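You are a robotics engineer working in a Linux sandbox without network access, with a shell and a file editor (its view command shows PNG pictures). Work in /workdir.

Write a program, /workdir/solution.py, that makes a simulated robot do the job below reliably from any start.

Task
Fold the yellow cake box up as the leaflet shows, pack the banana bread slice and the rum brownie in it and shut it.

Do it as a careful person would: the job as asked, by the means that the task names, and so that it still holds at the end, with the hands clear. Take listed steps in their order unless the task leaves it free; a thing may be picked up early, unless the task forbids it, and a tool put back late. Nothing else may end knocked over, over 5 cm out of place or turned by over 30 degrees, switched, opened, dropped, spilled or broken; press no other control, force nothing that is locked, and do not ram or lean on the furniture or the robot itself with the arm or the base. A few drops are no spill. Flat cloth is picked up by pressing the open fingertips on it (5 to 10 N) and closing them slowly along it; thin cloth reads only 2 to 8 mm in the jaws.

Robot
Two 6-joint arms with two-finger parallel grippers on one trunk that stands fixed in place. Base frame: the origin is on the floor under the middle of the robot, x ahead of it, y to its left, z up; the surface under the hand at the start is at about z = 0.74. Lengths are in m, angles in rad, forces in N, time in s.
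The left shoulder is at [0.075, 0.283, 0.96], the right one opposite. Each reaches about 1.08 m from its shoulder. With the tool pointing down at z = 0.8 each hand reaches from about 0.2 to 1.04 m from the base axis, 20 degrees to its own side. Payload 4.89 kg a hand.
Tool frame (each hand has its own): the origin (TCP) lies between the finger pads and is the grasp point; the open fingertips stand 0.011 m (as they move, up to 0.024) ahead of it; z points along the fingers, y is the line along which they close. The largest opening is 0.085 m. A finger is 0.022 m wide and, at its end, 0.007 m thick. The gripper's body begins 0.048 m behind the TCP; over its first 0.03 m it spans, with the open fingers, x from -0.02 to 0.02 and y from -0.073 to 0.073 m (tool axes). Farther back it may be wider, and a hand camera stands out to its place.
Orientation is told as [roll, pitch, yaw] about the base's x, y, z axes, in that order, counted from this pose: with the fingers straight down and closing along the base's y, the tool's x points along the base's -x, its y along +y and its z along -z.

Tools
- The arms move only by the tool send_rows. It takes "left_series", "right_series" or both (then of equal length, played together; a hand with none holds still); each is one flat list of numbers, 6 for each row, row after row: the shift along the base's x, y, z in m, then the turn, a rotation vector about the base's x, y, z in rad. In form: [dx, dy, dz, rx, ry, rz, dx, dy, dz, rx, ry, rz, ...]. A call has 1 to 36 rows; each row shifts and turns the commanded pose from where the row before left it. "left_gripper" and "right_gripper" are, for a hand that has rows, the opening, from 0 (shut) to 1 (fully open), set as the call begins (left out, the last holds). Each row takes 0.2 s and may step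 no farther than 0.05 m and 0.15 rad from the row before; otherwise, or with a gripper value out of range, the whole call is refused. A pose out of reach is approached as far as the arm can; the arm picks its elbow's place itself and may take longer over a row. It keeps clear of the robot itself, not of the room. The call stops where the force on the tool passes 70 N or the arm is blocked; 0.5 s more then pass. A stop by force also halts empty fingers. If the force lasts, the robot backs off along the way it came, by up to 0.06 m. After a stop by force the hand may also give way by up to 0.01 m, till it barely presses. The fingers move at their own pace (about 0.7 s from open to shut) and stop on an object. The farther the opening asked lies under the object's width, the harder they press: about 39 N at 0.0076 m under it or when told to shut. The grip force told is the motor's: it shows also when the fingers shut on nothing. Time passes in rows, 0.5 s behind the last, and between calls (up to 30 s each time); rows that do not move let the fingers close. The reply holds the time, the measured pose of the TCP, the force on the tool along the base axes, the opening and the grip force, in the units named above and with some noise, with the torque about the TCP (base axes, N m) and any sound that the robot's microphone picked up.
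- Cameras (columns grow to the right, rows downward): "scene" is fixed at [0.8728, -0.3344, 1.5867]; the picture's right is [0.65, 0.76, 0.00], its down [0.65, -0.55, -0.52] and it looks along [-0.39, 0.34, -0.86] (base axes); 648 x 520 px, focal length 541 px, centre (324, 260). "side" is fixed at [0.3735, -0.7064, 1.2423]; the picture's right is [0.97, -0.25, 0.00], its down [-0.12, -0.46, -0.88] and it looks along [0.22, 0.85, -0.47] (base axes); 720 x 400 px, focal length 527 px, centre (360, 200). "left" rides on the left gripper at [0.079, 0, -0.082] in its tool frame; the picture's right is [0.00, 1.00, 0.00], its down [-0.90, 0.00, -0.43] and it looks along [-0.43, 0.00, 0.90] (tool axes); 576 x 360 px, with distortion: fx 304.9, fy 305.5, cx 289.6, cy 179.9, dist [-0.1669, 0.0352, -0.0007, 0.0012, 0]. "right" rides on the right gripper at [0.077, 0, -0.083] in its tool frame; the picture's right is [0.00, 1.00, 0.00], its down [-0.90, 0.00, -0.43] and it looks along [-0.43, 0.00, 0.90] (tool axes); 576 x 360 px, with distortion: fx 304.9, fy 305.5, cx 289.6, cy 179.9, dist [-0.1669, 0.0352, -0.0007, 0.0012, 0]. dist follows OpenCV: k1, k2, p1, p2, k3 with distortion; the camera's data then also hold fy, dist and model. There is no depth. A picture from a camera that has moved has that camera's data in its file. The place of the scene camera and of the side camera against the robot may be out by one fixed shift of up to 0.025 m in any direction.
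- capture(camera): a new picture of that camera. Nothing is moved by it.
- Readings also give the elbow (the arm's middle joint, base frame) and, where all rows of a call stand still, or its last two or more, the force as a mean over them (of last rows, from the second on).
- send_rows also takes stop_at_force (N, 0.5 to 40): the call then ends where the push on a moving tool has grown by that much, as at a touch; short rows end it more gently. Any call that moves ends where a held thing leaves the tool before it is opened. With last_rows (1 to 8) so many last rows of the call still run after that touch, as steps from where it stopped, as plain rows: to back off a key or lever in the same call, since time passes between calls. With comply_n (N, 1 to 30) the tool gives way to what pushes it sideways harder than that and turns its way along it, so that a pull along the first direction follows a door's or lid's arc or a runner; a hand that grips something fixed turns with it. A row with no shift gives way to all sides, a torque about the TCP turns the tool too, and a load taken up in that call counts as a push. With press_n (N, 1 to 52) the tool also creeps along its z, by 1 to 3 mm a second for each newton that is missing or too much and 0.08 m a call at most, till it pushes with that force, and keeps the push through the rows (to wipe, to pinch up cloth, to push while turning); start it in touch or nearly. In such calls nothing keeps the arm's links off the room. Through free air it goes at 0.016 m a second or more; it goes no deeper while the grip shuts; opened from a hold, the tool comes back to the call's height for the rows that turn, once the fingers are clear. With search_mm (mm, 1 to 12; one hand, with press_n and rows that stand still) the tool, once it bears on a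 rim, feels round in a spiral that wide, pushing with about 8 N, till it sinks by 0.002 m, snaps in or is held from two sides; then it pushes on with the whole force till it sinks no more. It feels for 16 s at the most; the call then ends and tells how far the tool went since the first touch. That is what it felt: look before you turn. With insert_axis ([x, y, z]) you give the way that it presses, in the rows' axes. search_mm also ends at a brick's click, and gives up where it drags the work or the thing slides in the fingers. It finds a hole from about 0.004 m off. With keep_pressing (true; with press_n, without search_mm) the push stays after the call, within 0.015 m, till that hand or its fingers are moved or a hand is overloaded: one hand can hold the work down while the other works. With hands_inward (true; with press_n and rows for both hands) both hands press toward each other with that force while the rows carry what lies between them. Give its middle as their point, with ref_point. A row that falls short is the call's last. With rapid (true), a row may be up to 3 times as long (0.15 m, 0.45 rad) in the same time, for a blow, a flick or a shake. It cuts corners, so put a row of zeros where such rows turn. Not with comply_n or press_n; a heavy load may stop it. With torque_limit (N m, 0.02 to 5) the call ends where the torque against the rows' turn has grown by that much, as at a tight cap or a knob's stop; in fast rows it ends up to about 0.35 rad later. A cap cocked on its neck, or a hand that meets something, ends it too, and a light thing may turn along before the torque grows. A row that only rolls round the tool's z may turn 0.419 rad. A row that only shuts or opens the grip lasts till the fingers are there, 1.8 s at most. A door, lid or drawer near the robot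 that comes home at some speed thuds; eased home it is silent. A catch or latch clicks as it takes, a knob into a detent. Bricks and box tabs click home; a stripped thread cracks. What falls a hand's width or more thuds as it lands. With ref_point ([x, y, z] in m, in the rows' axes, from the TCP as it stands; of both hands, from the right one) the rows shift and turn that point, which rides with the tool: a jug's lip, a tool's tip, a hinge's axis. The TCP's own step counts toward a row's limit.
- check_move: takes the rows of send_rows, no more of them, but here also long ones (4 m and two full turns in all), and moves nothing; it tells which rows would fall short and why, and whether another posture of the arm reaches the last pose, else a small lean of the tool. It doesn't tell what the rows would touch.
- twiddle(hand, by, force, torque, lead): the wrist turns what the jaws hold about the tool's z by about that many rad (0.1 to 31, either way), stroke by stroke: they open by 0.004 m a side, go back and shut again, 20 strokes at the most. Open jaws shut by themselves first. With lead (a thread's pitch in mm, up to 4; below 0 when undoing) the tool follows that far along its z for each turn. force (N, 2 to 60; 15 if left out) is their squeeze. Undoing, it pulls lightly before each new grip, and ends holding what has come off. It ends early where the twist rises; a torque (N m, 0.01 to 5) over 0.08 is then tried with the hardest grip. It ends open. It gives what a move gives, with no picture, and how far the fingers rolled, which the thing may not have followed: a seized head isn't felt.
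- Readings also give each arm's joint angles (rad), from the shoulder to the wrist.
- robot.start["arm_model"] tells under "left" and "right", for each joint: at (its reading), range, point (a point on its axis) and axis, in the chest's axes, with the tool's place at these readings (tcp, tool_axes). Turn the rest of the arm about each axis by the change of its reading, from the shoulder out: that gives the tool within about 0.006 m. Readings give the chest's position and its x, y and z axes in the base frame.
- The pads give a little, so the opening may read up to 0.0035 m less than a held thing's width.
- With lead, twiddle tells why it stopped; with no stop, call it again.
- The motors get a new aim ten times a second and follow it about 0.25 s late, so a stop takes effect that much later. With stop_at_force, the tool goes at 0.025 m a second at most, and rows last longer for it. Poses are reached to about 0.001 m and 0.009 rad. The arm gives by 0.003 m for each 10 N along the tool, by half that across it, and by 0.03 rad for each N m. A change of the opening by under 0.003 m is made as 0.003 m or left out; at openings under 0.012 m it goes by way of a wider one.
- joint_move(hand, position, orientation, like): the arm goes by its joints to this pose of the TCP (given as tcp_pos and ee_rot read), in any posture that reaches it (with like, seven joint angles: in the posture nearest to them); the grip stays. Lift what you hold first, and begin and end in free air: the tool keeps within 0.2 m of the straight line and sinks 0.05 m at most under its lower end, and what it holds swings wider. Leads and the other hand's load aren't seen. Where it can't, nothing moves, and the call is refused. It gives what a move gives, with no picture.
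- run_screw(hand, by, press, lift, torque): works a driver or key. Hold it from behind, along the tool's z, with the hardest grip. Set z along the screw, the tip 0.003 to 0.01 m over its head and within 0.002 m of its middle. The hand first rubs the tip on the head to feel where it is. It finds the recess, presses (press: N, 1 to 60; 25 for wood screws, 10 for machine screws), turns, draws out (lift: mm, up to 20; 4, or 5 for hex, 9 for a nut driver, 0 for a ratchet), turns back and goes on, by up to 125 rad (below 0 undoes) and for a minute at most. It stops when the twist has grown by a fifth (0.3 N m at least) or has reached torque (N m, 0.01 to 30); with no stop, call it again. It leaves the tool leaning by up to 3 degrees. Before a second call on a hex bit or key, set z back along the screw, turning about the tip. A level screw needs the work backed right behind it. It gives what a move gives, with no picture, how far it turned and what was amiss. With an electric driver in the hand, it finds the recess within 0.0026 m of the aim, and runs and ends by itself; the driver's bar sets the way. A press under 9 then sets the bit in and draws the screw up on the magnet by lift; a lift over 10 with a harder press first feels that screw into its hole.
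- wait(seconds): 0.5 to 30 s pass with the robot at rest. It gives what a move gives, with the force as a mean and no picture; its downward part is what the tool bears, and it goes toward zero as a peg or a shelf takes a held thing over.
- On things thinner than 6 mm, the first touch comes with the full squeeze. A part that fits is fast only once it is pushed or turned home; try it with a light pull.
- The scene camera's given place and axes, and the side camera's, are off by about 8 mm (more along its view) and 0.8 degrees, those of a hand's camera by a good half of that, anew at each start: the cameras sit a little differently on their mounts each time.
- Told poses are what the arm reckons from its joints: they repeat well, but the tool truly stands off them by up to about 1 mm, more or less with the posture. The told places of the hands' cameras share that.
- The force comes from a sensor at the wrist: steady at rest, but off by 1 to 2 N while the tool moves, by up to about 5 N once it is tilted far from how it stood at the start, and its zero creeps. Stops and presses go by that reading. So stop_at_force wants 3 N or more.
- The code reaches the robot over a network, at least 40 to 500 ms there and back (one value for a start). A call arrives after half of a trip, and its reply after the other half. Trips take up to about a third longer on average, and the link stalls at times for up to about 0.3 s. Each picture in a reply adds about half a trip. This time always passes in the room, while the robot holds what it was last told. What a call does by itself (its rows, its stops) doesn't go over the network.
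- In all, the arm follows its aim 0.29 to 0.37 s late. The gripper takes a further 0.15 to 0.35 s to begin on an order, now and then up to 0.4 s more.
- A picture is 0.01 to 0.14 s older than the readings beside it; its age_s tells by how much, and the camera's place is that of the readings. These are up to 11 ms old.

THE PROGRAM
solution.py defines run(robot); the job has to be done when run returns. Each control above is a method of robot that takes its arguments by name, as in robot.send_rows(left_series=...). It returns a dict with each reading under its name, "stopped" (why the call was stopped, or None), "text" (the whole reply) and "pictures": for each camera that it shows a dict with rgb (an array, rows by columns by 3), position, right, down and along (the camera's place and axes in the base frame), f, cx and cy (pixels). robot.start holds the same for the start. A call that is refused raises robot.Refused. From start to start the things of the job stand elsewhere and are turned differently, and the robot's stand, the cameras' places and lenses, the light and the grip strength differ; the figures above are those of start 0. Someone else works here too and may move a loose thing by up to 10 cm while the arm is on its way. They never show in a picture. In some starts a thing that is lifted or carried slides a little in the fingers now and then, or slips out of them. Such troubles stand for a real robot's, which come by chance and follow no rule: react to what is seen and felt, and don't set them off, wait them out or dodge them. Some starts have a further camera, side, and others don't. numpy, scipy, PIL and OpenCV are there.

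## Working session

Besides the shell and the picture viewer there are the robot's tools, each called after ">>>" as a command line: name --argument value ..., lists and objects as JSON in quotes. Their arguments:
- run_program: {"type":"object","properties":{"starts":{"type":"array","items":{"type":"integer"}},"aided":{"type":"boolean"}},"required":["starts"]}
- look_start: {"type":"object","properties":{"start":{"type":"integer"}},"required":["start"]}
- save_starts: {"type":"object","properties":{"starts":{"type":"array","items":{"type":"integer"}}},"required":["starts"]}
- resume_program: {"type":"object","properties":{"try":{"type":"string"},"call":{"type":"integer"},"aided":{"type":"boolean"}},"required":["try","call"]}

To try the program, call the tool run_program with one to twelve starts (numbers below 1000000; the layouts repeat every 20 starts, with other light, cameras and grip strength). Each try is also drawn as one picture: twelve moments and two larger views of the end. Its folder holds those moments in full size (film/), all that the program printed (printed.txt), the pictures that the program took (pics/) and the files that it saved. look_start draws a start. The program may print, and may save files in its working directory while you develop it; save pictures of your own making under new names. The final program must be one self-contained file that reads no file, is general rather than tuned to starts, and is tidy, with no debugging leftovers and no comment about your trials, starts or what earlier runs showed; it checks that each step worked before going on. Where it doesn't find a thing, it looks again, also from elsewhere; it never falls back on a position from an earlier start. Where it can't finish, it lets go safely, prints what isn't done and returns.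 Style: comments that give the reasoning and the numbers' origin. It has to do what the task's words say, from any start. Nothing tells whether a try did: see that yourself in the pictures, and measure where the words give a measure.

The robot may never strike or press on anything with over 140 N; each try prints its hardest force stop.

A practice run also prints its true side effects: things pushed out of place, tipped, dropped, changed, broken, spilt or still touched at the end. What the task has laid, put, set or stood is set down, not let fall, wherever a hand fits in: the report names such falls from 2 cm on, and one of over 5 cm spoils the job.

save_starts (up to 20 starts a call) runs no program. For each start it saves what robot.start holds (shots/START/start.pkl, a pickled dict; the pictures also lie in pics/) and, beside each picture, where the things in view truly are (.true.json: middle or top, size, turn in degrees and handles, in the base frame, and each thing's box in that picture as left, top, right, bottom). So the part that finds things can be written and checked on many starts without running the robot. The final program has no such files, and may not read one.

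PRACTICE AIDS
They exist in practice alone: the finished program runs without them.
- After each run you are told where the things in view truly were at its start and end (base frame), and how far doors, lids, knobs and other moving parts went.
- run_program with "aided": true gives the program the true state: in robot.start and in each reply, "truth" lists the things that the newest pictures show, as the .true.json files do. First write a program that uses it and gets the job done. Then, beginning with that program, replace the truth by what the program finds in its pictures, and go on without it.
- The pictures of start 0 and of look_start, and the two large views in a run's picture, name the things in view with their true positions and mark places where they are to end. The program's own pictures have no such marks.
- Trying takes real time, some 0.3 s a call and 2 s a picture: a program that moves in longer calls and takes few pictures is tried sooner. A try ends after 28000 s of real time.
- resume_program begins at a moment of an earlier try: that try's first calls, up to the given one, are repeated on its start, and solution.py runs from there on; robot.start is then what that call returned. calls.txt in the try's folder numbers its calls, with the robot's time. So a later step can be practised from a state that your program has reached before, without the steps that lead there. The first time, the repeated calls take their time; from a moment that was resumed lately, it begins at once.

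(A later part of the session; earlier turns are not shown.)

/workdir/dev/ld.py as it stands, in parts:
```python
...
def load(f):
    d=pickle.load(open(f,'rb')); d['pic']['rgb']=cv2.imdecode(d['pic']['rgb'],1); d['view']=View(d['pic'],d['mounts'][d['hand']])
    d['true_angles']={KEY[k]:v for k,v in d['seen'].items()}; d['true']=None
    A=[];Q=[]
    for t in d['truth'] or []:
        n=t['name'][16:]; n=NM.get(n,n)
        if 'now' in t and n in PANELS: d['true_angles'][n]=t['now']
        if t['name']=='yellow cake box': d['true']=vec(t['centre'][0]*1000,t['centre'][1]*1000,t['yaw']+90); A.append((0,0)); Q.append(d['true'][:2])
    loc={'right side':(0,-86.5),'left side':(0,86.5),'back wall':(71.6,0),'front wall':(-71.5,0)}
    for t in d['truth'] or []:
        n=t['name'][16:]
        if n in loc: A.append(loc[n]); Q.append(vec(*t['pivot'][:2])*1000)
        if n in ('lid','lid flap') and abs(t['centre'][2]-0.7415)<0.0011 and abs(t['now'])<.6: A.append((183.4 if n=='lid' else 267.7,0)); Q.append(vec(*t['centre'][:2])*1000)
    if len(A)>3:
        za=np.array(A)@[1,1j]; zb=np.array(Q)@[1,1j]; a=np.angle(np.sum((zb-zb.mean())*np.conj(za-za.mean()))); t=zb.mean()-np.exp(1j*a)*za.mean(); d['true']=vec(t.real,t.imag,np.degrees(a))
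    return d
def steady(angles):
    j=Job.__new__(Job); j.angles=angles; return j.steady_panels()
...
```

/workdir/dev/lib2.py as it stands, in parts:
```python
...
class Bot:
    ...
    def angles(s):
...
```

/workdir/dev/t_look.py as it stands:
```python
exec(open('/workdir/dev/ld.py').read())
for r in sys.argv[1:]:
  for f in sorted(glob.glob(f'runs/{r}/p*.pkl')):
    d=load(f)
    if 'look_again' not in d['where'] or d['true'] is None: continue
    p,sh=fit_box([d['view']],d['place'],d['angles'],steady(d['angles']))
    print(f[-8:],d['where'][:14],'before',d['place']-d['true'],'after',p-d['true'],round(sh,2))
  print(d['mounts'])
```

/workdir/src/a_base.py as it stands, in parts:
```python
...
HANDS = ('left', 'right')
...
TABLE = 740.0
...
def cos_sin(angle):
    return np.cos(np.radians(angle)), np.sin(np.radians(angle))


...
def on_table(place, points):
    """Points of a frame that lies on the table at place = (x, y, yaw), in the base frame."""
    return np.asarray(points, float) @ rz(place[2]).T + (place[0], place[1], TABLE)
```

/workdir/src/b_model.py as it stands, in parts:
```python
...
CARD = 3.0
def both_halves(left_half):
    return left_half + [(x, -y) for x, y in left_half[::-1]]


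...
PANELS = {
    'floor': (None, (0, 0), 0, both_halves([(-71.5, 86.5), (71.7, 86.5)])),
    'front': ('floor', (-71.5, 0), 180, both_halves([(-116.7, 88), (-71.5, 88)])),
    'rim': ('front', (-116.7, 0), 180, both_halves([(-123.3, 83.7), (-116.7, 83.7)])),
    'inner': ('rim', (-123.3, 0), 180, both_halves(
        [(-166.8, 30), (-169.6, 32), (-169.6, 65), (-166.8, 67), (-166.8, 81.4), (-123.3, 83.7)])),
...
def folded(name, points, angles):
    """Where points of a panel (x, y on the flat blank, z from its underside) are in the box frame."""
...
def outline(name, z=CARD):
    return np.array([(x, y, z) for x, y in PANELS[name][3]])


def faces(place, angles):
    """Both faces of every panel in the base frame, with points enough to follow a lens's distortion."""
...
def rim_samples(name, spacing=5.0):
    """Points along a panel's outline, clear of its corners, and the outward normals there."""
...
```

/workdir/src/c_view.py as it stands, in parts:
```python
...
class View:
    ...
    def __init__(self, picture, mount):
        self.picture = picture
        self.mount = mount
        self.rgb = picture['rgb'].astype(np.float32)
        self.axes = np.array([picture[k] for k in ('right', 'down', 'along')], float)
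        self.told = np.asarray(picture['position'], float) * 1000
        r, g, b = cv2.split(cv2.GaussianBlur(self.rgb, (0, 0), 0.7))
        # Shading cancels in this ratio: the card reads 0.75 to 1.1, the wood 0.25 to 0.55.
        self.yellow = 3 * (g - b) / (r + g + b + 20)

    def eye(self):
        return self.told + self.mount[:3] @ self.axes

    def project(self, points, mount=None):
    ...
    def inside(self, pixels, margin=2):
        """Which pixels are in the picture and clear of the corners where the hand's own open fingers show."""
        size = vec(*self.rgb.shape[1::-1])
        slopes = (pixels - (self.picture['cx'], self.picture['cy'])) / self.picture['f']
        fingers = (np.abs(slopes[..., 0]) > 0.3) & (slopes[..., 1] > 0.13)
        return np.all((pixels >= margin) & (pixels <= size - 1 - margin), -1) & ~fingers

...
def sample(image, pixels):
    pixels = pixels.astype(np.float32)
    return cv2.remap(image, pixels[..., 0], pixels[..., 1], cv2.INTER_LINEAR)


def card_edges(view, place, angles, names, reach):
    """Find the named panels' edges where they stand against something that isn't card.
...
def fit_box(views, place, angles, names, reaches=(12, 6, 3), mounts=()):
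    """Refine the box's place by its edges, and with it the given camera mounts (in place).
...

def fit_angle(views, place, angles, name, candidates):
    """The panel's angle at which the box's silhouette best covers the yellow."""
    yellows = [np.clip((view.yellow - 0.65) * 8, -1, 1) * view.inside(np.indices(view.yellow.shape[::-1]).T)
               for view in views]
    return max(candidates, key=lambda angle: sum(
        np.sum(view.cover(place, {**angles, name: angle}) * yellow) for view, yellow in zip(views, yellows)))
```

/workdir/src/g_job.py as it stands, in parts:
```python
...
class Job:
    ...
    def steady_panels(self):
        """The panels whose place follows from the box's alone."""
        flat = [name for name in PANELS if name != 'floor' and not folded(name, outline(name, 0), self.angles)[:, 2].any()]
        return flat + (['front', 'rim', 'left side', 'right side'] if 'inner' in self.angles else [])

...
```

View /workdir/v.png

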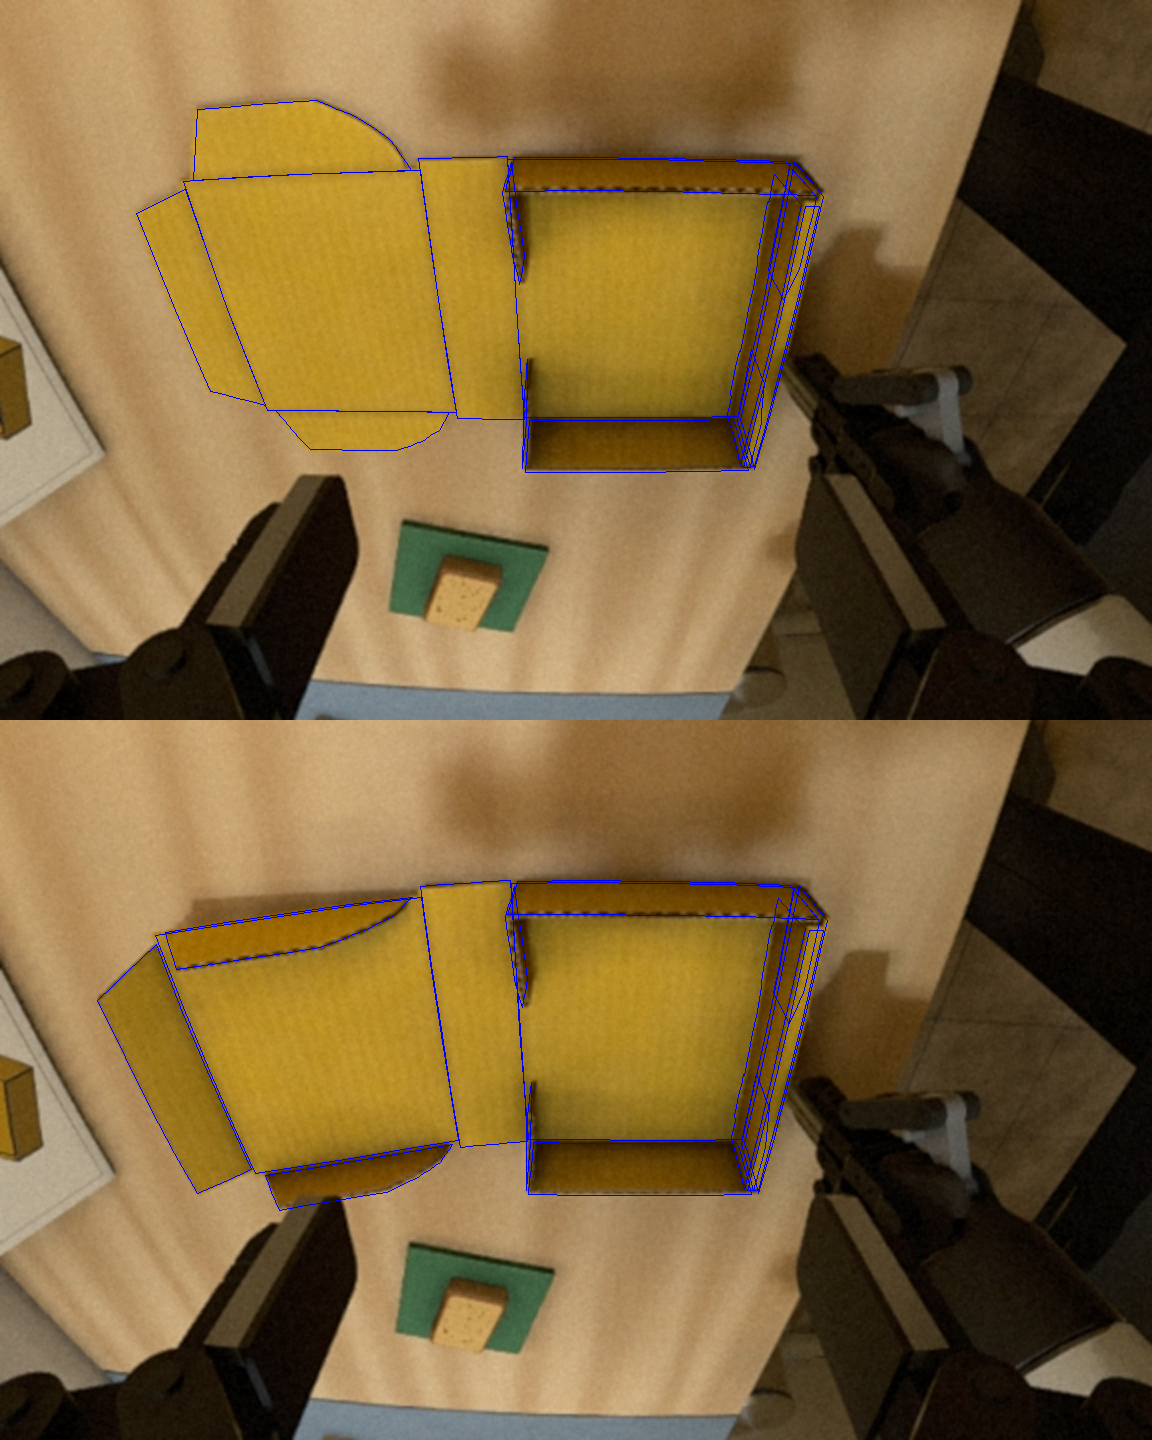

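```bash
cd /workdir; cat > dev/t_res.py <<'E'
exec(open('/workdir/dev/ld.py').read())
r=sys.argv[1]
D=[load(f) for f in sorted(glob.glob(f'runs/{r}*/p*.pkl'))]
D=[d for d in D if d['true'] is not None and 'pack' not in d['where'] and 'find_cake' not in d['where']]
M={h:np.zeros(6) for h in HANDS}
for d in D: d['view'].mount=M[d['hand']]
# best mounts with the true places, flat panels only
for reach in (10,5,3):
    E=[]
    for d in D:
        if 'inner' in d['angles'] and d['angles'].get('back'): continue
        names=[n for n in steady(d['angles']) if not folded(n,outline(n,0),d['angles'])[:,2].any()]
        E.append((d,card_edges(d['view'],d['true'],d['true_angles'],names,reach)))
    def f(x):
        return np.concatenate([np.sum((d['view'].project(on_table(d['true'],P),x[:6] if d['hand']=='left' else x[6:])-px)*n,1) for d,(P,px,n,_) in E]+[x/np.tile((5,5,5,.6,.6,.6),2)*.5])
    s=least_squares(f,np.r_[M['left'],M['right']],loss='cauchy',f_scale=1); M['left'][:]=s.x[:6]; M['right'][:]=s.x[6:]
np.set_printoptions(precision=2)
print('best',M,'\nsurvey',D[-1]['mounts'])
np.set_printoptions(precision=1)
for d in D:
    if 'inner' not in d['angles'] or 'fold_flap' in d['where'] or 'fold_wing' in d['where']: continue
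    o=d['where'][:22]+' '+d['hand'][0]
    for name in ('front','rim','left side','right side','back','lid','flap'):
        P,px,n,c=card_edges(d['view'],d['true'],d['true_angles'],[name],5)
        if len(P)>3: o+=f' {name}:{len(P)}/{c} {np.median(np.sum((px-d["view"].project(on_table(d["true"],P)))*n,1)):.1f}'
    print(o)
E
python3 dev/t_res.py 052;  python3 dev/t_look.py 052_start7 2>&1 | cut -c1-160; ls -d runs/05*
```

```text
p025.pkl fold_side/look before [-0.8 -1.4  0.1] after [-0.6 -1.6  0.1] 0.86
p042.pkl fold_side/look before [-1.2 -1.8  0.1] after [-1.5 -1.4  0.1] 0.98
p058.pkl fold_ears/look before [-1.2 -1.8  0.2] after [-1.2 -1.8  0.2] 0.93
p074.pkl fold_ears/look before [-0.8 -1.8  0. ] after [-0.1 -1.6 -0. ] 0.92
p090.pkl raise_front/lo before [-1.3 -1.5  0.2] after [-0.6 -1.8  0.2] 0.9
p107.pkl roll_front/loo before [-1.  -1.6  0.2] after [-0.3 -0.8 -0. ] 0.93
p152.pkl fold_back/look before [-2.5 -2.2  0.3] after [-0.8 -0.7 -0. ] 0.78
p172.pkl fold_flap/look before [-5.  -0.9 -0.5] after [-3.2  5.8 -2.1] 0.35
p188.pkl fold_wing/look before [-5.2 -2.3  0. ] after [-5.5  6.8 -2.6] 0.26
p206.pkl fold_wing/look before [-5.1 -2.3 -0. ] after [ -5.3 -10.6   2.6] 0.26
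p222.pkl raise_lid/look before [-3.7 -2.5 -0.2] after [-2.7 -0.3 -0.1] 0.74
p278.pkl shut_lid/look_ before [-3.4 -1.1 -0.3] after [-2.7 -0.8 -0.1] 0.71
Traceback (most recent call last):
  File "/workdir/dev/t_look.py", line 4, in <module>
    d=load(f)
  File "<string>", line 7, in load
KeyError: 'side'
runs/050_start16
runs/051_start7
runs/052_start7Traceback (most recent call last):
  File "/workdir/dev/t_res.py", line 3, in <module>
    D=[load(f) for f in sorted(glob.glob(f'runs/{r}*/p*.pkl'))]
       ~~~~^^^
  File "<string>", line 7, in load
KeyError: 'side'
```

```bash
cd /workdir; sed -i "s/d\['view'\]=View(d\['pic'\],d\['mounts'\]\[d\['hand'\]\])/d['view']=View(d['pic'],d['mounts'].get(d['hand'],np.zeros(6)))/" dev/ld.py; sed -i "s/D=\[d for d in D if d\['true'\] is not None/D=[d for d in D if d['hand'] in HANDS and d['true'] is not None/" dev/t_res.py; python3 dev/t_res.py 052
```

```text
best {'left': array([ 1.24,  0.26, -2.68, -0.15, -0.26, -0.47]), 'right': array([ 2.32, -0.07,  6.94, -0.12, -0.37, -0.13])} 
survey {'left': array([-0.13,  1.82, -2.4 , -0.11, -0.25, -0.54]), 'right': array([-0.36, -0.69,  6.03, -0.06, -0.01, -0.11])}
locate:713 l front:43/43 2.2 rim:34/34 0.9 left side:32/32 -1.0 right side:33/34 0.6 back:16/16 -0.8 lid:4/4 0.8 flap:19/19 -0.0
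locate:713 r front:42/42 2.5 rim:34/34 1.1 left side:33/34 0.3 right side:28/28 -1.1 back:16/16 -0.7 flap:19/19 0.0
fold_back/make_room/lo l front:43/43 2.1 rim:34/34 0.8 left side:30/30 -0.8 right side:32/33 0.4 back:16/16 -0.9 lid:4/4 0.9 flap:19/19 -0.1
fold_back/make_room/lo r front:43/43 2.5 rim:34/34 1.2 left side:33/33 0.3 right side:29/29 -1.1 back:15/15 -0.8 flap:19/19 -0.1
fold_back/look_again/v r front:26/28 3.2 rim:26/29 1.8 left side:32/33 0.2 right side:31/31 -0.6 back:16/16 -1.1 lid:5/5 0.8 flap:40/40 -0.1
locate:713 l front:43/43 2.0 rim:34/34 0.7 left side:30/30 -1.0 right side:31/33 0.3 back:16/16 -0.7 flap:14/14 0.5
locate:713 r front:43/43 2.3 rim:34/34 0.9 left side:34/34 0.1 right side:27/27 -1.1 back:16/16 -0.8 flap:14/14 0.4
locate:713 l front:43/43 2.0 rim:34/34 0.7 left side:29/29 -1.1 right side:32/33 0.6 back:16/16 -0.6 lid:4/4 1.6 flap:10/10 -0.2
locate:713 r front:40/40 2.4 rim:34/34 1.1 left side:34/34 -0.2 right side:30/30 -0.6 back:15/15 -0.6 flap:10/10 0.1
locate:713 l front:42/43 1.9 rim:34/34 0.6 left side:28/28 -1.4 right side:32/33 0.5 back:16/16 -0.7 flap:10/10 -0.4
locate:713 r front:43/43 2.4 rim:34/34 1.1 left side:34/34 -0.1 right side:29/29 -0.6 back:16/16 -0.6 lid:28/28 1.0 flap:9/9 -0.1
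locate:713 l front:43/43 2.0 rim:34/34 0.6 left side:28/28 -1.3 right side:31/33 0.8 back:16/16 -0.8 lid:27/28 0.8 flap:10/10 -0.6
locate:713 r front:43/43 2.3 rim:34/34 1.0 left side:34/34 -0.2 right side:27/27 -0.7 back:16/17 -0.6 lid:28/28 0.8 flap:10/10 -0.3
raise_lid/look_again/v r front:19/19 3.3 rim:25/29 1.8 left side:33/33 0.2 right side:31/31 -1.1 back:15/16 -1.1 lid:28/28 1.2 flap:26/26 -0.1
locate:713 l front:43/43 2.0 rim:34/34 0.7 left side:30/30 -0.8 right side:32/33 0.3 back:16/16 -0.7 lid:28/28 1.8 flap:11/11 0.4
locate:713 r front:43/43 2.7 rim:34/34 1.3 left side:33/34 0.0 right side:29/29 -1.1 back:15/15 -0.9 lid:28/28 0.8 flap:11/11 -0.3
locate:713 l front:43/43 2.2 rim:34/34 1.0 left side:29/29 -1.0 right side:32/33 0.3 back:16/16 -0.7 lid:28/28 2.0 flap:11/11 0.1
locate:713 r front:43/43 2.7 rim:34/34 1.3 left side:33/34 0.2 right side:33/33 -1.0 back:16/16 -0.7 lid:28/28 0.9 flap:10/10 -0.3
locate:713 l front:43/43 2.2 rim:34/34 0.8 left side:29/29 -0.8 right side:31/33 0.6 back:16/16 -0.8 lid:28/28 2.0 flap:11/11 0.1
locate:713 r front:43/43 2.6 rim:34/34 1.3 left side:34/34 0.0 right side:31/31 -1.0 back:15/15 -0.7 lid:28/28 0.9 flap:11/11 -0.1
shut_lid/look_again/vi r front:26/32 3.4 rim:29/29 1.8 left side:32/32 0.1 right side:29/29 -0.5 back:15/15 -0.7 lid:28/28 2.1 flap:29/29 0.2
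locate:713 l front:43/43 1.8 rim:34/34 0.5 left side:33/33 -0.9 right side:31/33 0.6 back:16/16 -0.8 lid:28/28 1.0 flap:11/11 -0.5
locate:713 r front:43/43 2.4 rim:34/34 1.1 left side:34/34 0.0 right side:28/28 -1.0 back:16/16 -0.6 lid:28/28 1.1 flap:10/10 0.3
```

```bash
cd /workdir; ls dev; cat dev/e25.py; ls -d runs/04*; cut -c1-190 runs/043*/printed.txt | tail -42
```

```text
e1.py
e10.py
e11.py
e12.py
e13.py
e14.py
e15.py
e16.py
e17.py
e18.py
e19.py
e2.py
e20.py
e21.py
e22.py
e23.py
e24.py
e25.py
e26.py
e27.py
e28.py
e29.py
e3.py
e30.py
e31.py
e4.py
e5.py
e6.py
e7.py
e8.py
e9.py
ik.py
layouts.pkl
ld.py
lib0.py
lib1.py
lib2.py
show.py
t_cake.py
t_cal.py
t_feat.py
t_look.py
t_map.py
t_res.py
tail.py
def run(robot):
    b=Bot(robot); b.snap('side'); b.frame(); w=56; Y=-15
    q=b.here('right'); b.go(right=(q[0]+[25,0,-15],q[1]))
    free(b,'left',110)
    R=Ry(-12)@R0@Rz(0); q=P((-73,10,48.2),R,(-6,0,24))
    b.go(left=[up(q,70),up(q,10)]); b.go(left=up(q,-1),step=4)
    b.go(left=up(q,-1),hold=6,tag='hold',kw=dict(press_n=40,keep_pressing=True,insert_axis=[0,0,-1]),still=True)
    S=Scoop(0,(71.7,-30,0),192,w=0,flip=True); S.start(); S.roll=0
    b.go(right=S.arc(24,75,amax=5)[::2],hold=1,tag='raise')
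    b.go(right=S.arc(30,75,amax=5)[::-3],hold=1,tag='back')
    b.go(right=[Bp(25,0,do=25,al=5)]+[Bp(a,a/9,al=5) for a in np.linspace(25,90,10)],hold=2,tag='bw')
    b.go(right=[Bp(90,30,al=5),Bp(90,50,110,al=5)],hold=25,tag='ld')
    b.go(right=[Bp(a,0.4*a,al=5) for a in np.linspace(90,40,6)]+[up(Bp(40,16,al=5,do=15),60)],hold=1,tag='back')
    free(b,'left',60)
    R=Ry(-25)@Rz(90)@Ry(20)@OUTC; q=P((-69,78,48),R,(11,3,24))
    b.go(left=[up(q,70),up(q,10)]); b.go(left=up(q,-1),step=4)
    b.go(left=up(q,-1),hold=6,tag='hold',kw=dict(press_n=25,keep_pressing=True,insert_axis=[0,0,-1]),still=True)
    q=cage1(45,25,-10,w,Y,do=15)
    b.go(right=[up(q,60),q],grip={'right':w},tag='over')
    b.go(right=[cage1(a,0.42*a+6,-10,w,Y) for a in np.linspace(45,90,8)],hold=1,tag='bw')
    b.go(right=[cage1(90,48,-10,w,Y),cage1(90,56,-10,w,Y,118)],step=10,hold=1,tag='ld')
    b.snap('side','s1')
    for ld,fl,r in ((58,42,32),(60,60,29),(64,80,28),(68,104,28),(73,106,26),(78,102,20)):
        b.go(right=cage2(ld,fl,r,w,Y),step=4,turn=4,hold=2,tag=f'{ld},{fl}')
    b.snap('side','s2')
    for ld in (83,88,92):
        p=onlid(90,ld,80); b.go(right=Yp(p,np.degrees(np.arcsin((p[1]-54)/w)),w,-1,Y),step=3,turn=3,hold=2,tag=f'lid{ld}')
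    b.go(right=up(b.here('right'),60),step=5,hold=2,tag='off')
    b.last={**b.last,**robot.wait(seconds=5)}; b.snap('side','s3'); print(b.angles())
runs/040_start7
runs/041_start7
runs/042_start7
runs/043_start7
runs/044_start7
runs/045_start7
runs/046_start1
runs/046_start13
runs/046_start16
runs/046_start18
runs/047_start7
runs/048_start7
runs/049_start13
frame [566.6  -3.8 740. ] 1.63
[2] back r tip=(251 -30 42) e=(-0.5 -0.1 -0.2) F=(0.0 0.0 1.9) op=30/0 | BW=18 FW=89 IW=87 LBE=93 LF=102 LFE=90 LS=90 RBE=93 RLW=101 RS=90 WT=92
[6] hold l tip=(-77 10 45) e=(1.2 0.1 -0.7) F=(-3.7 8.4 32.0) op=0/23 | FW=91 LLW=102
[7] arc r tip=(178 -30 146) e=(0.6 0.1 -0.1) F=(1.5 -0.9 2.3) op=30/0 | Ld=10
[8] shut r tip=(172 -30 142) e=(-0.2 -0.2 0.3) F=(1.6 0.2 1.8) op=0/23 | 
[9] bw r tip=(30 -30 156) e=(0.1 -0.1 0.0) F=(1.4 -1.8 2.5) op=0/24 | BW=91 Ld=25
[10] lid90,35 r tip=(21 -30 136) e=(0.2 0.3 -0.2) F=(1.0 -0.0 3.0) op=0/23 STOP stopped in row 3 (right hand): the held thing left the tool; the commanded pose is now the measured one | Ld=3
[11] lid90,50 r tip=(-1 -29 118) e=(0.0 0.4 0.3) F=(1.8 -0.9 1.7) op=0/23 | Ld=49
[12] lid89,62 r tip=(1 -31 91) e=(0.2 -0.8 0.1) F=(-1.0 -0.1 3.5) op=0/22 | Ld=60
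[13] lid87,70 r tip=(-2 -31 83) e=(0.0 -0.8 0.4) F=(-0.7 0.3 3.9) op=0/23 | Ld=65
[14] lid86,76 r tip=(-4 -30 74) e=(0.3 -0.4 0.1) F=(-0.9 -0.7 3.4) op=0/23 | Ld=70
[15] lid86,80 r tip=(-6 -30 68) e=(-0.0 -0.3 -0.1) F=(-0.1 -0.6 3.0) op=0/23 | Ld=75
[17] lid87,84 r tip=(-9 -30 60) e=(0.1 0.5 0.4) F=(0.1 -0.3 3.4) op=0/23 STOP stopped in row 5 (right hand): the held thing left the tool; the commanded pose is now the measured one | Ld=81
[18] lid89,87 r tip=(-12 -30 53) e=(-0.1 0.1 0.9) F=(0.8 0.4 3.7) op=0/23 | Ld=88
[19] lid90,90 r tip=(-12 -30 46) e=(0.2 -0.2 1.0) F=(-0.3 -1.6 5.4) op=0/23 | Ld=93
[20] lid90,92 r tip=(-12 -30 46) e=(0.2 -0.3 4.0) F=(-1.7 -2.4 13.1) op=0/23 | 
[22] off r tip=(-13 -30 71) e=(-0.7 0.4 -24.6) F=(-0.2 -0.9 1.7) op=0/23 STOP stopped in row 8 (right hand): the held thing left the tool; the commanded pose is now the measured one | BW=86 
```

```bash
cd /workdir; python3 - <<'E'
import re
s=open('src/b_model.py').read()
s=s.replace("""    'rim': ('front', (-116.7, 0), 180, both_halves([(-123.3, 83.7), (-116.7, 83.7)])),""",
"""    'rim': ('front', (-116.7, 0), 180, both_halves([(-123.3, 83.7), (-115.2, 83.7)])),  # with the fold's outer corner""")
open('src/b_model.py','w').write(s)
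s=open('src/g_job.py').read()
s=s.replace("['front', 'rim', 'left side', 'right side']","['rim', 'left side', 'right side']")
open('src/g_job.py','w').write(s)
s=open('src/c_view.py').read()
i=s.index('def fit_angle')
s=s[:i].rstrip()+'''


def contrast(view, place, angles, name):
    """How plainly the picture shows the panel's outline, if the box is folded by these angles."""
    _, crease, heading, _ = PANELS[name]
    points, normals = rim_samples(name, 4)
    moving = (points[:, :2] - crease) @ cos_sin(heading) > 8
    pixels, along = (view.project(on_table(place, folded(name, p[moving] - (0, 0, CARD / 2), angles)))
                     for p in (points, points + np.cross(normals, (0, 0, 1))))
    across = (along - pixels)[:, ::-1] * (1, -1)
    across /= np.linalg.norm(across, axis=1, keepdims=True) + 1e-9
    shades = np.log(sample(view.rgb, pixels[:, None] + np.arange(-3.0, 3.1)[:, None] * across[:, None]) + 15)
    steps = np.abs(shades[:, 2:] - shades[:, :-2]).sum(2).max(1)
    return np.mean(np.minimum(steps, 0.6) * view.inside(pixels))


def fit_angle(views, place, angles, name, candidates):
    """The one of the candidate angles at which the pictures show the panel."""
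    return max(candidates, key=lambda angle: sum(contrast(view, place, {**angles, name: angle}, name) for view in views))
'''
open('src/c_view.py','w').write(s)
E
cat > dev/t_ang.py <<'E'
exec(open('/workdir/dev/ld.py').read())
for r in sys.argv[1:]:
  D=[load(f) for f in sorted(glob.glob(f'runs/{r}*/p*.pkl'))]
  D=[d for d in D if 'locate' in d['where']]
  for a,b in list(zip(D[::2],D[1::2]))[1:]:
    V=[a['view'],b['view']]; T=b['true_angles']
    p,sh=fit_box(V,a['place'],a['angles'],steady(a['angles']))
    o=f"{p-a['true']} {sh:.2f}"
    for n in PANELS:
        if n in('floor','rim','inner') or 'ear' in n and (T.get(n.split()[0]+' side',0)<60 or 'front' in n and T.get('front',0)>20) or 'side' in n and T.get('inner',0)>20: continue
        C=np.arange(-4,125,4); S=np.array([sum(contrast(v,p,{**T,n:c},n) for v in V) for c in C]); k=S.argmax(); t=T.get(n,0)
        near=S[np.abs(C-t)<=9].max(); far=S[np.abs(C-t)>22].max()
        if abs(C[k]-t)>6 or near<1.3*far: o+=f' | {n} {t:.0f}->{C[k]} {near:.2f}/{far:.2f}'
    print(o)
E
python3 dev/t_ang.py 050 052
```

```text
[-0.4 -0.6  0.1] 1.00 | front 0->108 0.57/0.64 | back -0->4 0.71/0.67 | lid 0->100 0.29/0.56 | left side 0->0 0.85/0.66
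[-0.6 -0.9  0. ] 0.96 | front 0->104 0.59/0.64 | back -0->12 0.71/0.67 | lid 0->100 0.29/0.59 | right side 83->68 1.03/0.74
[-0.7 -0.8  0.3] 0.96 | front 0->108 0.54/0.65 | back -0->12 0.71/0.65 | lid 0->100 0.30/0.50 | right side 83->84 1.01/0.88 | right front ear -1->-4 0.88/0.73
[-0.6 -1.1  0.1] 0.92 | front 0->108 0.56/0.66 | back 0->8 0.73/0.68 | lid 0->104 0.29/0.53 | right side 83->68 1.04/0.92
[-0.8 -0.7  0.1] 0.93 | front 0->104 0.53/0.80 | back -0->100 0.70/0.75 | lid 0->104 0.29/0.48 | flap 0->0 0.46/0.37 | left side 79->76 1.18/0.99 | right side 83->68 1.02/0.89
[-0.6 -0.8  0. ] 0.97 | front 0->88 0.49/1.01 | back -0->100 0.67/1.01 | lid 0->116 0.29/0.46 | flap 0->-4 0.47/0.38 | right side 78->76 1.19/1.00
[-0.6 -0.2 -0.1] 0.94 | front 43->104 0.60/1.00 | back 0->100 0.67/1.02 | lid 0->120 0.28/0.47 | flap 0->-4 0.47/0.38 | left wing 0->8 0.78/0.43 | right side 78->76 1.19/1.11
[-0.7 -0.5 -0.2] 0.81 | front 89->96 1.20/1.04 | back 0->100 0.68/1.06 | lid 0->116 0.28/0.46 | flap 0->-4 0.47/0.36 | left back ear 94->88 1.19/0.57 | left wing 0->8 0.79/0.42
[-0.9 -1.8  0. ] 0.98 | front 0->108 0.52/0.57 | back 0->16 0.69/0.66 | lid 0->104 0.27/0.41 | right side 82->68 1.03/0.79 | right wing 0->8 0.76/0.48
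[-1.3 -1.7 -0.1] 0.93 | front 0->108 0.59/0.62 | back -0->16 0.70/0.68 | lid 0->100 0.29/0.44 | left side 84->68 1.04/0.76 | right side 82->68 1.01/0.79 | right wing 0->8 0.77/0.46
[-0.8 -1.8  0. ] 0.97 | front 0->104 0.55/0.73 | back -0->100 0.65/0.72 | lid 0->116 0.27/0.41 | left side 79->76 1.19/1.03 | right side 82->68 1.02/0.76
[-1.2 -1.6  0.2] 0.94 | front 0->88 0.45/1.01 | back 0->100 0.62/1.00 | lid 0->116 0.27/0.41 | left side 79->84 1.19/1.04 | right side 76->80 1.18/1.09 | right wing 0->8 0.77/0.45
[-0.7 -2.   0.1] 0.93 | front 42->88 0.57/0.96 | back 0->104 0.64/1.01 | lid 0->116 0.27/0.41 | left side 78->76 1.17/1.14 | right side 76->72 1.19/1.03 | right wing 0->8 0.76/0.44
[-1.1 -2.6  0.5] 0.79 | front 89->96 1.20/1.03 | back 0->100 0.62/1.03 | lid 0->116 0.26/0.42
[-1.1 -2.2  0.2] 0.81 | front 89->96 1.20/1.03 | back 0->100 0.60/1.04 | lid 0->120 0.26/0.42
[-1.  -2.5  0.2] 0.71 | front 89->96 1.20/1.02 | back 5->100 0.63/1.04 | lid 7->112 0.24/0.45 | left wing 0->8 0.77/0.40 | right back ear 95->88 1.18/0.59 | right wing 0->12 0.73/0.42
[-1.1 -2.7  0.1] 0.77 | front 89->96 1.20/1.04 | back 7->100 0.62/1.04 | lid 7->108 0.34/0.43 | flap 47->32 0.29/0.28 | right back ear 95->88 1.18/0.62
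[-1.1 -0.9  0.1] 0.72 | front 89->96 1.20/1.04 | back 7->100 0.62/1.04 | lid 7->4 0.50/0.42 | flap 47->36 0.30/0.28 | left wing 0->8 0.76/0.46 | right wing 97->100 0.84/0.70
[-1.  -3.   0.2] 0.76 | front 89->96 1.20/1.03 | back 7->96 0.62/1.03 | flap 47->36 0.31/0.28 | left wing 98->96 0.84/0.68 | right wing 97->96 0.84/0.69
[-1.2 -2.3  0.1] 0.76 | front 89->96 1.20/1.06 | back 5->100 0.61/1.03 | flap 46->28 0.34/0.31 | left wing 98->92 0.84/0.68 | right back ear 95->88 1.18/0.66 | right wing 97->96 0.83/0.67
[-1.5 -0.2  0.2] 0.67 | front 89->96 1.20/1.03 | back 5->100 0.61/1.05 | flap 46->32 0.33/0.31 | left wing 98->96 0.84/0.67 | right wing 97->92 0.83/0.69
[-1.3 -2.2  0.2] 0.79 | front 89->96 1.20/1.03 | back 5->100 0.61/1.04 | flap 46->32 0.35/0.33 | left wing 98->92 0.82/0.69 | right wing 97->104 0.83/0.67
[-0.9 -2.5 -0.2] 0.76 | front 89->96 1.20/1.04 | back 5->100 0.62/1.04 | flap 46->36 0.33/0.29 | left wing 98->92 0.82/0.69 | right back ear 95->88 1.19/0.67 | right wing 97->100 0.83/0.67
```

```bash
cd /workdir; python3 - <<'E'
s=open('src/c_view.py').read()
i=s.index('def contrast')
s=s[:i].rstrip()+'''


def mismatch(view, place, angles):
    """How badly the picture suits a box folded by these angles: each panel should show as one even
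    shade of card, and there should be no card outside them."""
    polygons = list(faces(place, angles))
    labels = np.zeros(view.shade.shape, np.uint8)
    eye = view.eye()
    # Painted from the back: what lies flat first, then by distance.
    for i in sorted(range(len(polygons)), key=lambda i: (polygons[i][:, 2].max() > TABLE + 4,
                                                         -np.linalg.norm(polygons[i].mean(0) - eye))):
        cv2.fillPoly(labels, [np.round(view.project(polygons[i]) * 16).astype(np.int32)], 1 + i // 2, shift=4)
    labels, shade = labels[view.usable], view.shade[view.usable]
    even = np.maximum(np.bincount(labels, shade) / np.maximum(np.bincount(labels), 1), 0.7)
    even[0] = 0
    return np.sum((shade - even[labels]) ** 2)


def fit_angle(views, place, angles, name, candidates):
    """The one of the candidate angles at which the pictures show the panel."""
    return min(candidates, key=lambda angle: sum(mismatch(view, place, {**angles, name: angle}) for view in views))
'''
s=s.replace("""        self.yellow = 3 * (g - b) / (r + g + b + 20)
""","""        self.yellow = 3 * (g - b) / (r + g + b + 20)
        self.usable = self.inside(np.indices(g.shape[::-1]).T)
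        card = np.clip((self.yellow - 0.58) * 7, 0, 1)
        self.shade = card * (0.4 + g / np.percentile(g[card >= card.max()], 80))  # 0 off the card, 1.4 at its lightest
""")
open('src/c_view.py','w').write(s)
s=open('dev/t_ang.py').read()
s=s.replace("sum(contrast(v,p,{**T,n:c},n) for v in V)","sum(mismatch(v,p,{**T,n:c}) for v in V)").replace("k=S.argmax()","S-=S.min(); k=S.argmin()").replace("<=9].max()","<=9].min()").replace(">22].max()",">22].min()").replace("near<1.3*far","far<near+15").replace(":.2f}/{far:.2f}",":.0f}/{far:.0f}")
open('dev/t_ang.py','w').write(s)
E
time python3 dev/t_ang.py 050 052
```

```text
[-0.4 -0.6  0.1] 1.00 | left wing 0->8 0/567 | right wing 0->8 0/486
[-0.6 -0.9  0. ] 0.96 | right wing 0->8 0/486
[-0.7 -0.8  0.3] 0.96 | left wing 0->8 0/572 | right wing 0->8 0/584
[-0.6 -1.1  0.1] 0.92 | left wing 0->8 0/559 | right wing 0->8 0/518
[-0.8 -0.7  0.1] 0.93 | left front ear 79->96 19/60 | left wing 0->8 0/565 | right wing 0->8 0/495
[-0.6 -0.8  0. ] 0.97 | left front ear 79->96 21/54 | right front ear 81->96 10/53 | right wing 0->8 0/483
[-0.6 -0.2 -0.1] 0.94 | left wing 0->8 0/632 | right wing 0->8 0/579
[-0.7 -0.5 -0.2] 0.81 | left wing 0->8 0/598 | right wing 0->8 0/475
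[-0.9 -1.8  0. ] 0.98 | left wing 0->12 17/349 | right side 82->88 0/993 | right wing 0->12 17/370
[-1.3 -1.7 -0.1] 0.93 | left wing 0->12 35/321 | right wing 0->12 32/422
[-0.8 -1.8  0. ] 0.97 | left front ear 79->96 35/52 | left wing 0->12 8/369 | right wing 0->12 14/413
[-1.2 -1.6  0.2] 0.94 | left front ear 79->96 30/43 | left wing 0->12 48/312 | right front ear 81->96 1/44 | right wing 0->12 8/349
[-0.7 -2.   0.1] 0.93 | left wing 0->12 10/371 | right wing 0->8 0/402
[-1.1 -2.6  0.5] 0.79 | left wing 0->12 35/358 | right wing 0->12 48/360
[-1.1 -2.2  0.2] 0.81 | left wing 0->12 41/348 | right wing 0->12 42/392
[-1.  -2.5  0.2] 0.71 | right wing 0->8 0/353
[-1.1 -2.7  0.1] 0.77
[-1.1 -0.9  0.1] 0.72
[-1.  -3.   0.2] 0.76 | right wing 97->104 0/94
[-1.2 -2.3  0.1] 0.76 | flap 46->56 6/260 | right wing 97->104 0/77
[-1.5 -0.2  0.2] 0.67 | flap 46->52 0/260 | left wing 98->104 0/135
[-1.3 -2.2  0.2] 0.79 | flap 46->52 0/286 | right wing 97->108 3/69
[-0.9 -2.5 -0.2] 0.76 | flap 46->52 0/248 | right wing 97->104 0/84
real	1m17.235s
user	1m15.958s
sys	0m0.475s
```

```bash
cd /workdir; sed -n 236,243p runs/052*/calls.txt | cut -c1-260; python3 - <<'E'
exec(open('/workdir/dev/ld.py').read())
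def fine(v):
    g=np.log(v.rgb[...,1]+15); return cv2.GaussianBlur(g,(0,0),1.2)-cv2.GaussianBlur(g,(0,0),6)
for a,bs in ((240,(242,244)),(261,(263,265))):
    A=load(glob.glob(f'runs/052*/p{a}.pkl')[0])
    for b in bs:
        B=load(glob.glob(f'runs/052*/p{b}.pkl')[0]); u,v=292,255
        print(a,b,cv2.matchTemplate(fine(B['view'])[v-70:v+70,u-55:u+55],fine(A['view'])[v-35:v+35,u-40:u+40],cv2.TM_CCOEFF_NORMED).max())
print(A['pic'].keys())
E
ls runs/047*/pics runs/048*/pics | head -30; grep -n "grip\|op=" runs/047*/printed.txt | cut -c1-170 | head -24
```

```text
236 592.8 s send_rows
237 594.0 s send_rows
238 596.0 s send_rows
239 598.0 s send_rows
240 598.1 s capture
241 601.0 s send_rows
242 601.1 s capture
243 605.2 s send_rows
240 242 0.18166052
240 244 0.08767131
261 263 0.8905528
261 265 0.86728436
dict_keys(['position', 'right', 'down', 'along', 'f', 'cx', 'cy', 'fy', 'dist', 'model', 'age_s', 'rgb'])
runs/047_start7/pics:
000_left.json
000_left.png
000_right.json
000_right.png
000_scene.json
000_scene.png
000_side.json
000_side.png
001_scene.json
001_scene.png
003_right.json
003_right.png
008_right.json
008_right.png
015_right.json
015_right.png
021_right.json
021_right.png
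027_right.json
027_right.png
034_right.json
034_right.png
040_right.json
040_right.png
047_left.json
047_left.png
052_left.json
052_left.png
058_left.json
2:rum b w=52 op=52.5 grip=0.1 F=[0.5 0.6 1. ] lifted 0.0 op=52.5 grip=0.0 [1.5 0.7 0.7]
3:rum b w=51 op=51.3 grip=0.0 F=[ 1.1 -0.3  0.7] lifted 0.0 op=51.3 grip=0.1 [ 0.6 -0.2 -0.1]
4:rum b w=50 op=50.4 grip=0.0 F=[0.8 0.6 0.7] lifted 0.0 op=50.4 grip=0.0 [1.2 0.5 0.1]
5:rum b w=49 op=49.5 grip=0.6 F=[0.4 0.5 0.9] lifted 0.008 op=49.5 grip=0.6 [ 0.3  0.7 -0.3]
6:rum b w=48 op=47.1 grip=1.5 F=[0.7 1.1 1. ] lifted 0.007 op=47.1 grip=0.7 [ 0.3  0.4 -0.4]
7:rum b w=47 op=47.1 grip=1.0 F=[0.4 0.3 1.6] lifted 0.007 op=47.1 grip=0.8 [ 0.6 -0.2  0.4]
8:banan w=52 op=52.5 grip=0.0 F=[0.  0.3 0.2] lifted 0.0 op=52.5 grip=0.1 [-0.3 -0.5 -0.2]
9:banan w=51 op=51.3 grip=0.0 F=[-0.2 -0.8  0.3] lifted 0.0 op=51.3 grip=0.1 [0.3 0.2 0.5]
10:banan w=50 op=50.4 grip=0.0 F=[ 0.4 -0.4  0.4] lifted 0.0 op=50.4 grip=0.4 [-0.2  0.5  0.3]
11:banan w=49 op=49.5 grip=0.8 F=[-0.3 -0.2  0.8] lifted 0.006 op=49.5 grip=1.0 [ 0.3 -0.2 -0.6]
12:banan w=48 op=46.8 grip=0.9 F=[-0.5 -0.2  0.8] lifted 0.008 op=46.8 grip=1.1 [ 0.2 -1.  -0.8]
13:banan w=47 op=47.1 grip=1.1 F=[-0.2  0.7  1.1] lifted 0.007 op=47.1 grip=0.1 [ 0.   0.5 -0.5]
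14:[72] press r tip=(30 0 3) e=(0.0 0.3 2.4) F=(-0.9 -0.7 6.1) op=70/1 | 
15:[73] drag r tip=(-29 26 3) e=(1.3 0.4 2.6) F=(3.3 -1.3 5.8) op=70/1 | box=[-44.  17.  -0.],1,0
16:[74] off r tip=(-28 26 103) e=(0.5 0.2 0.2) F=(-0.1 0.2 0.1) op=70/0 | box=[-44.  17.   0.],1,0
```

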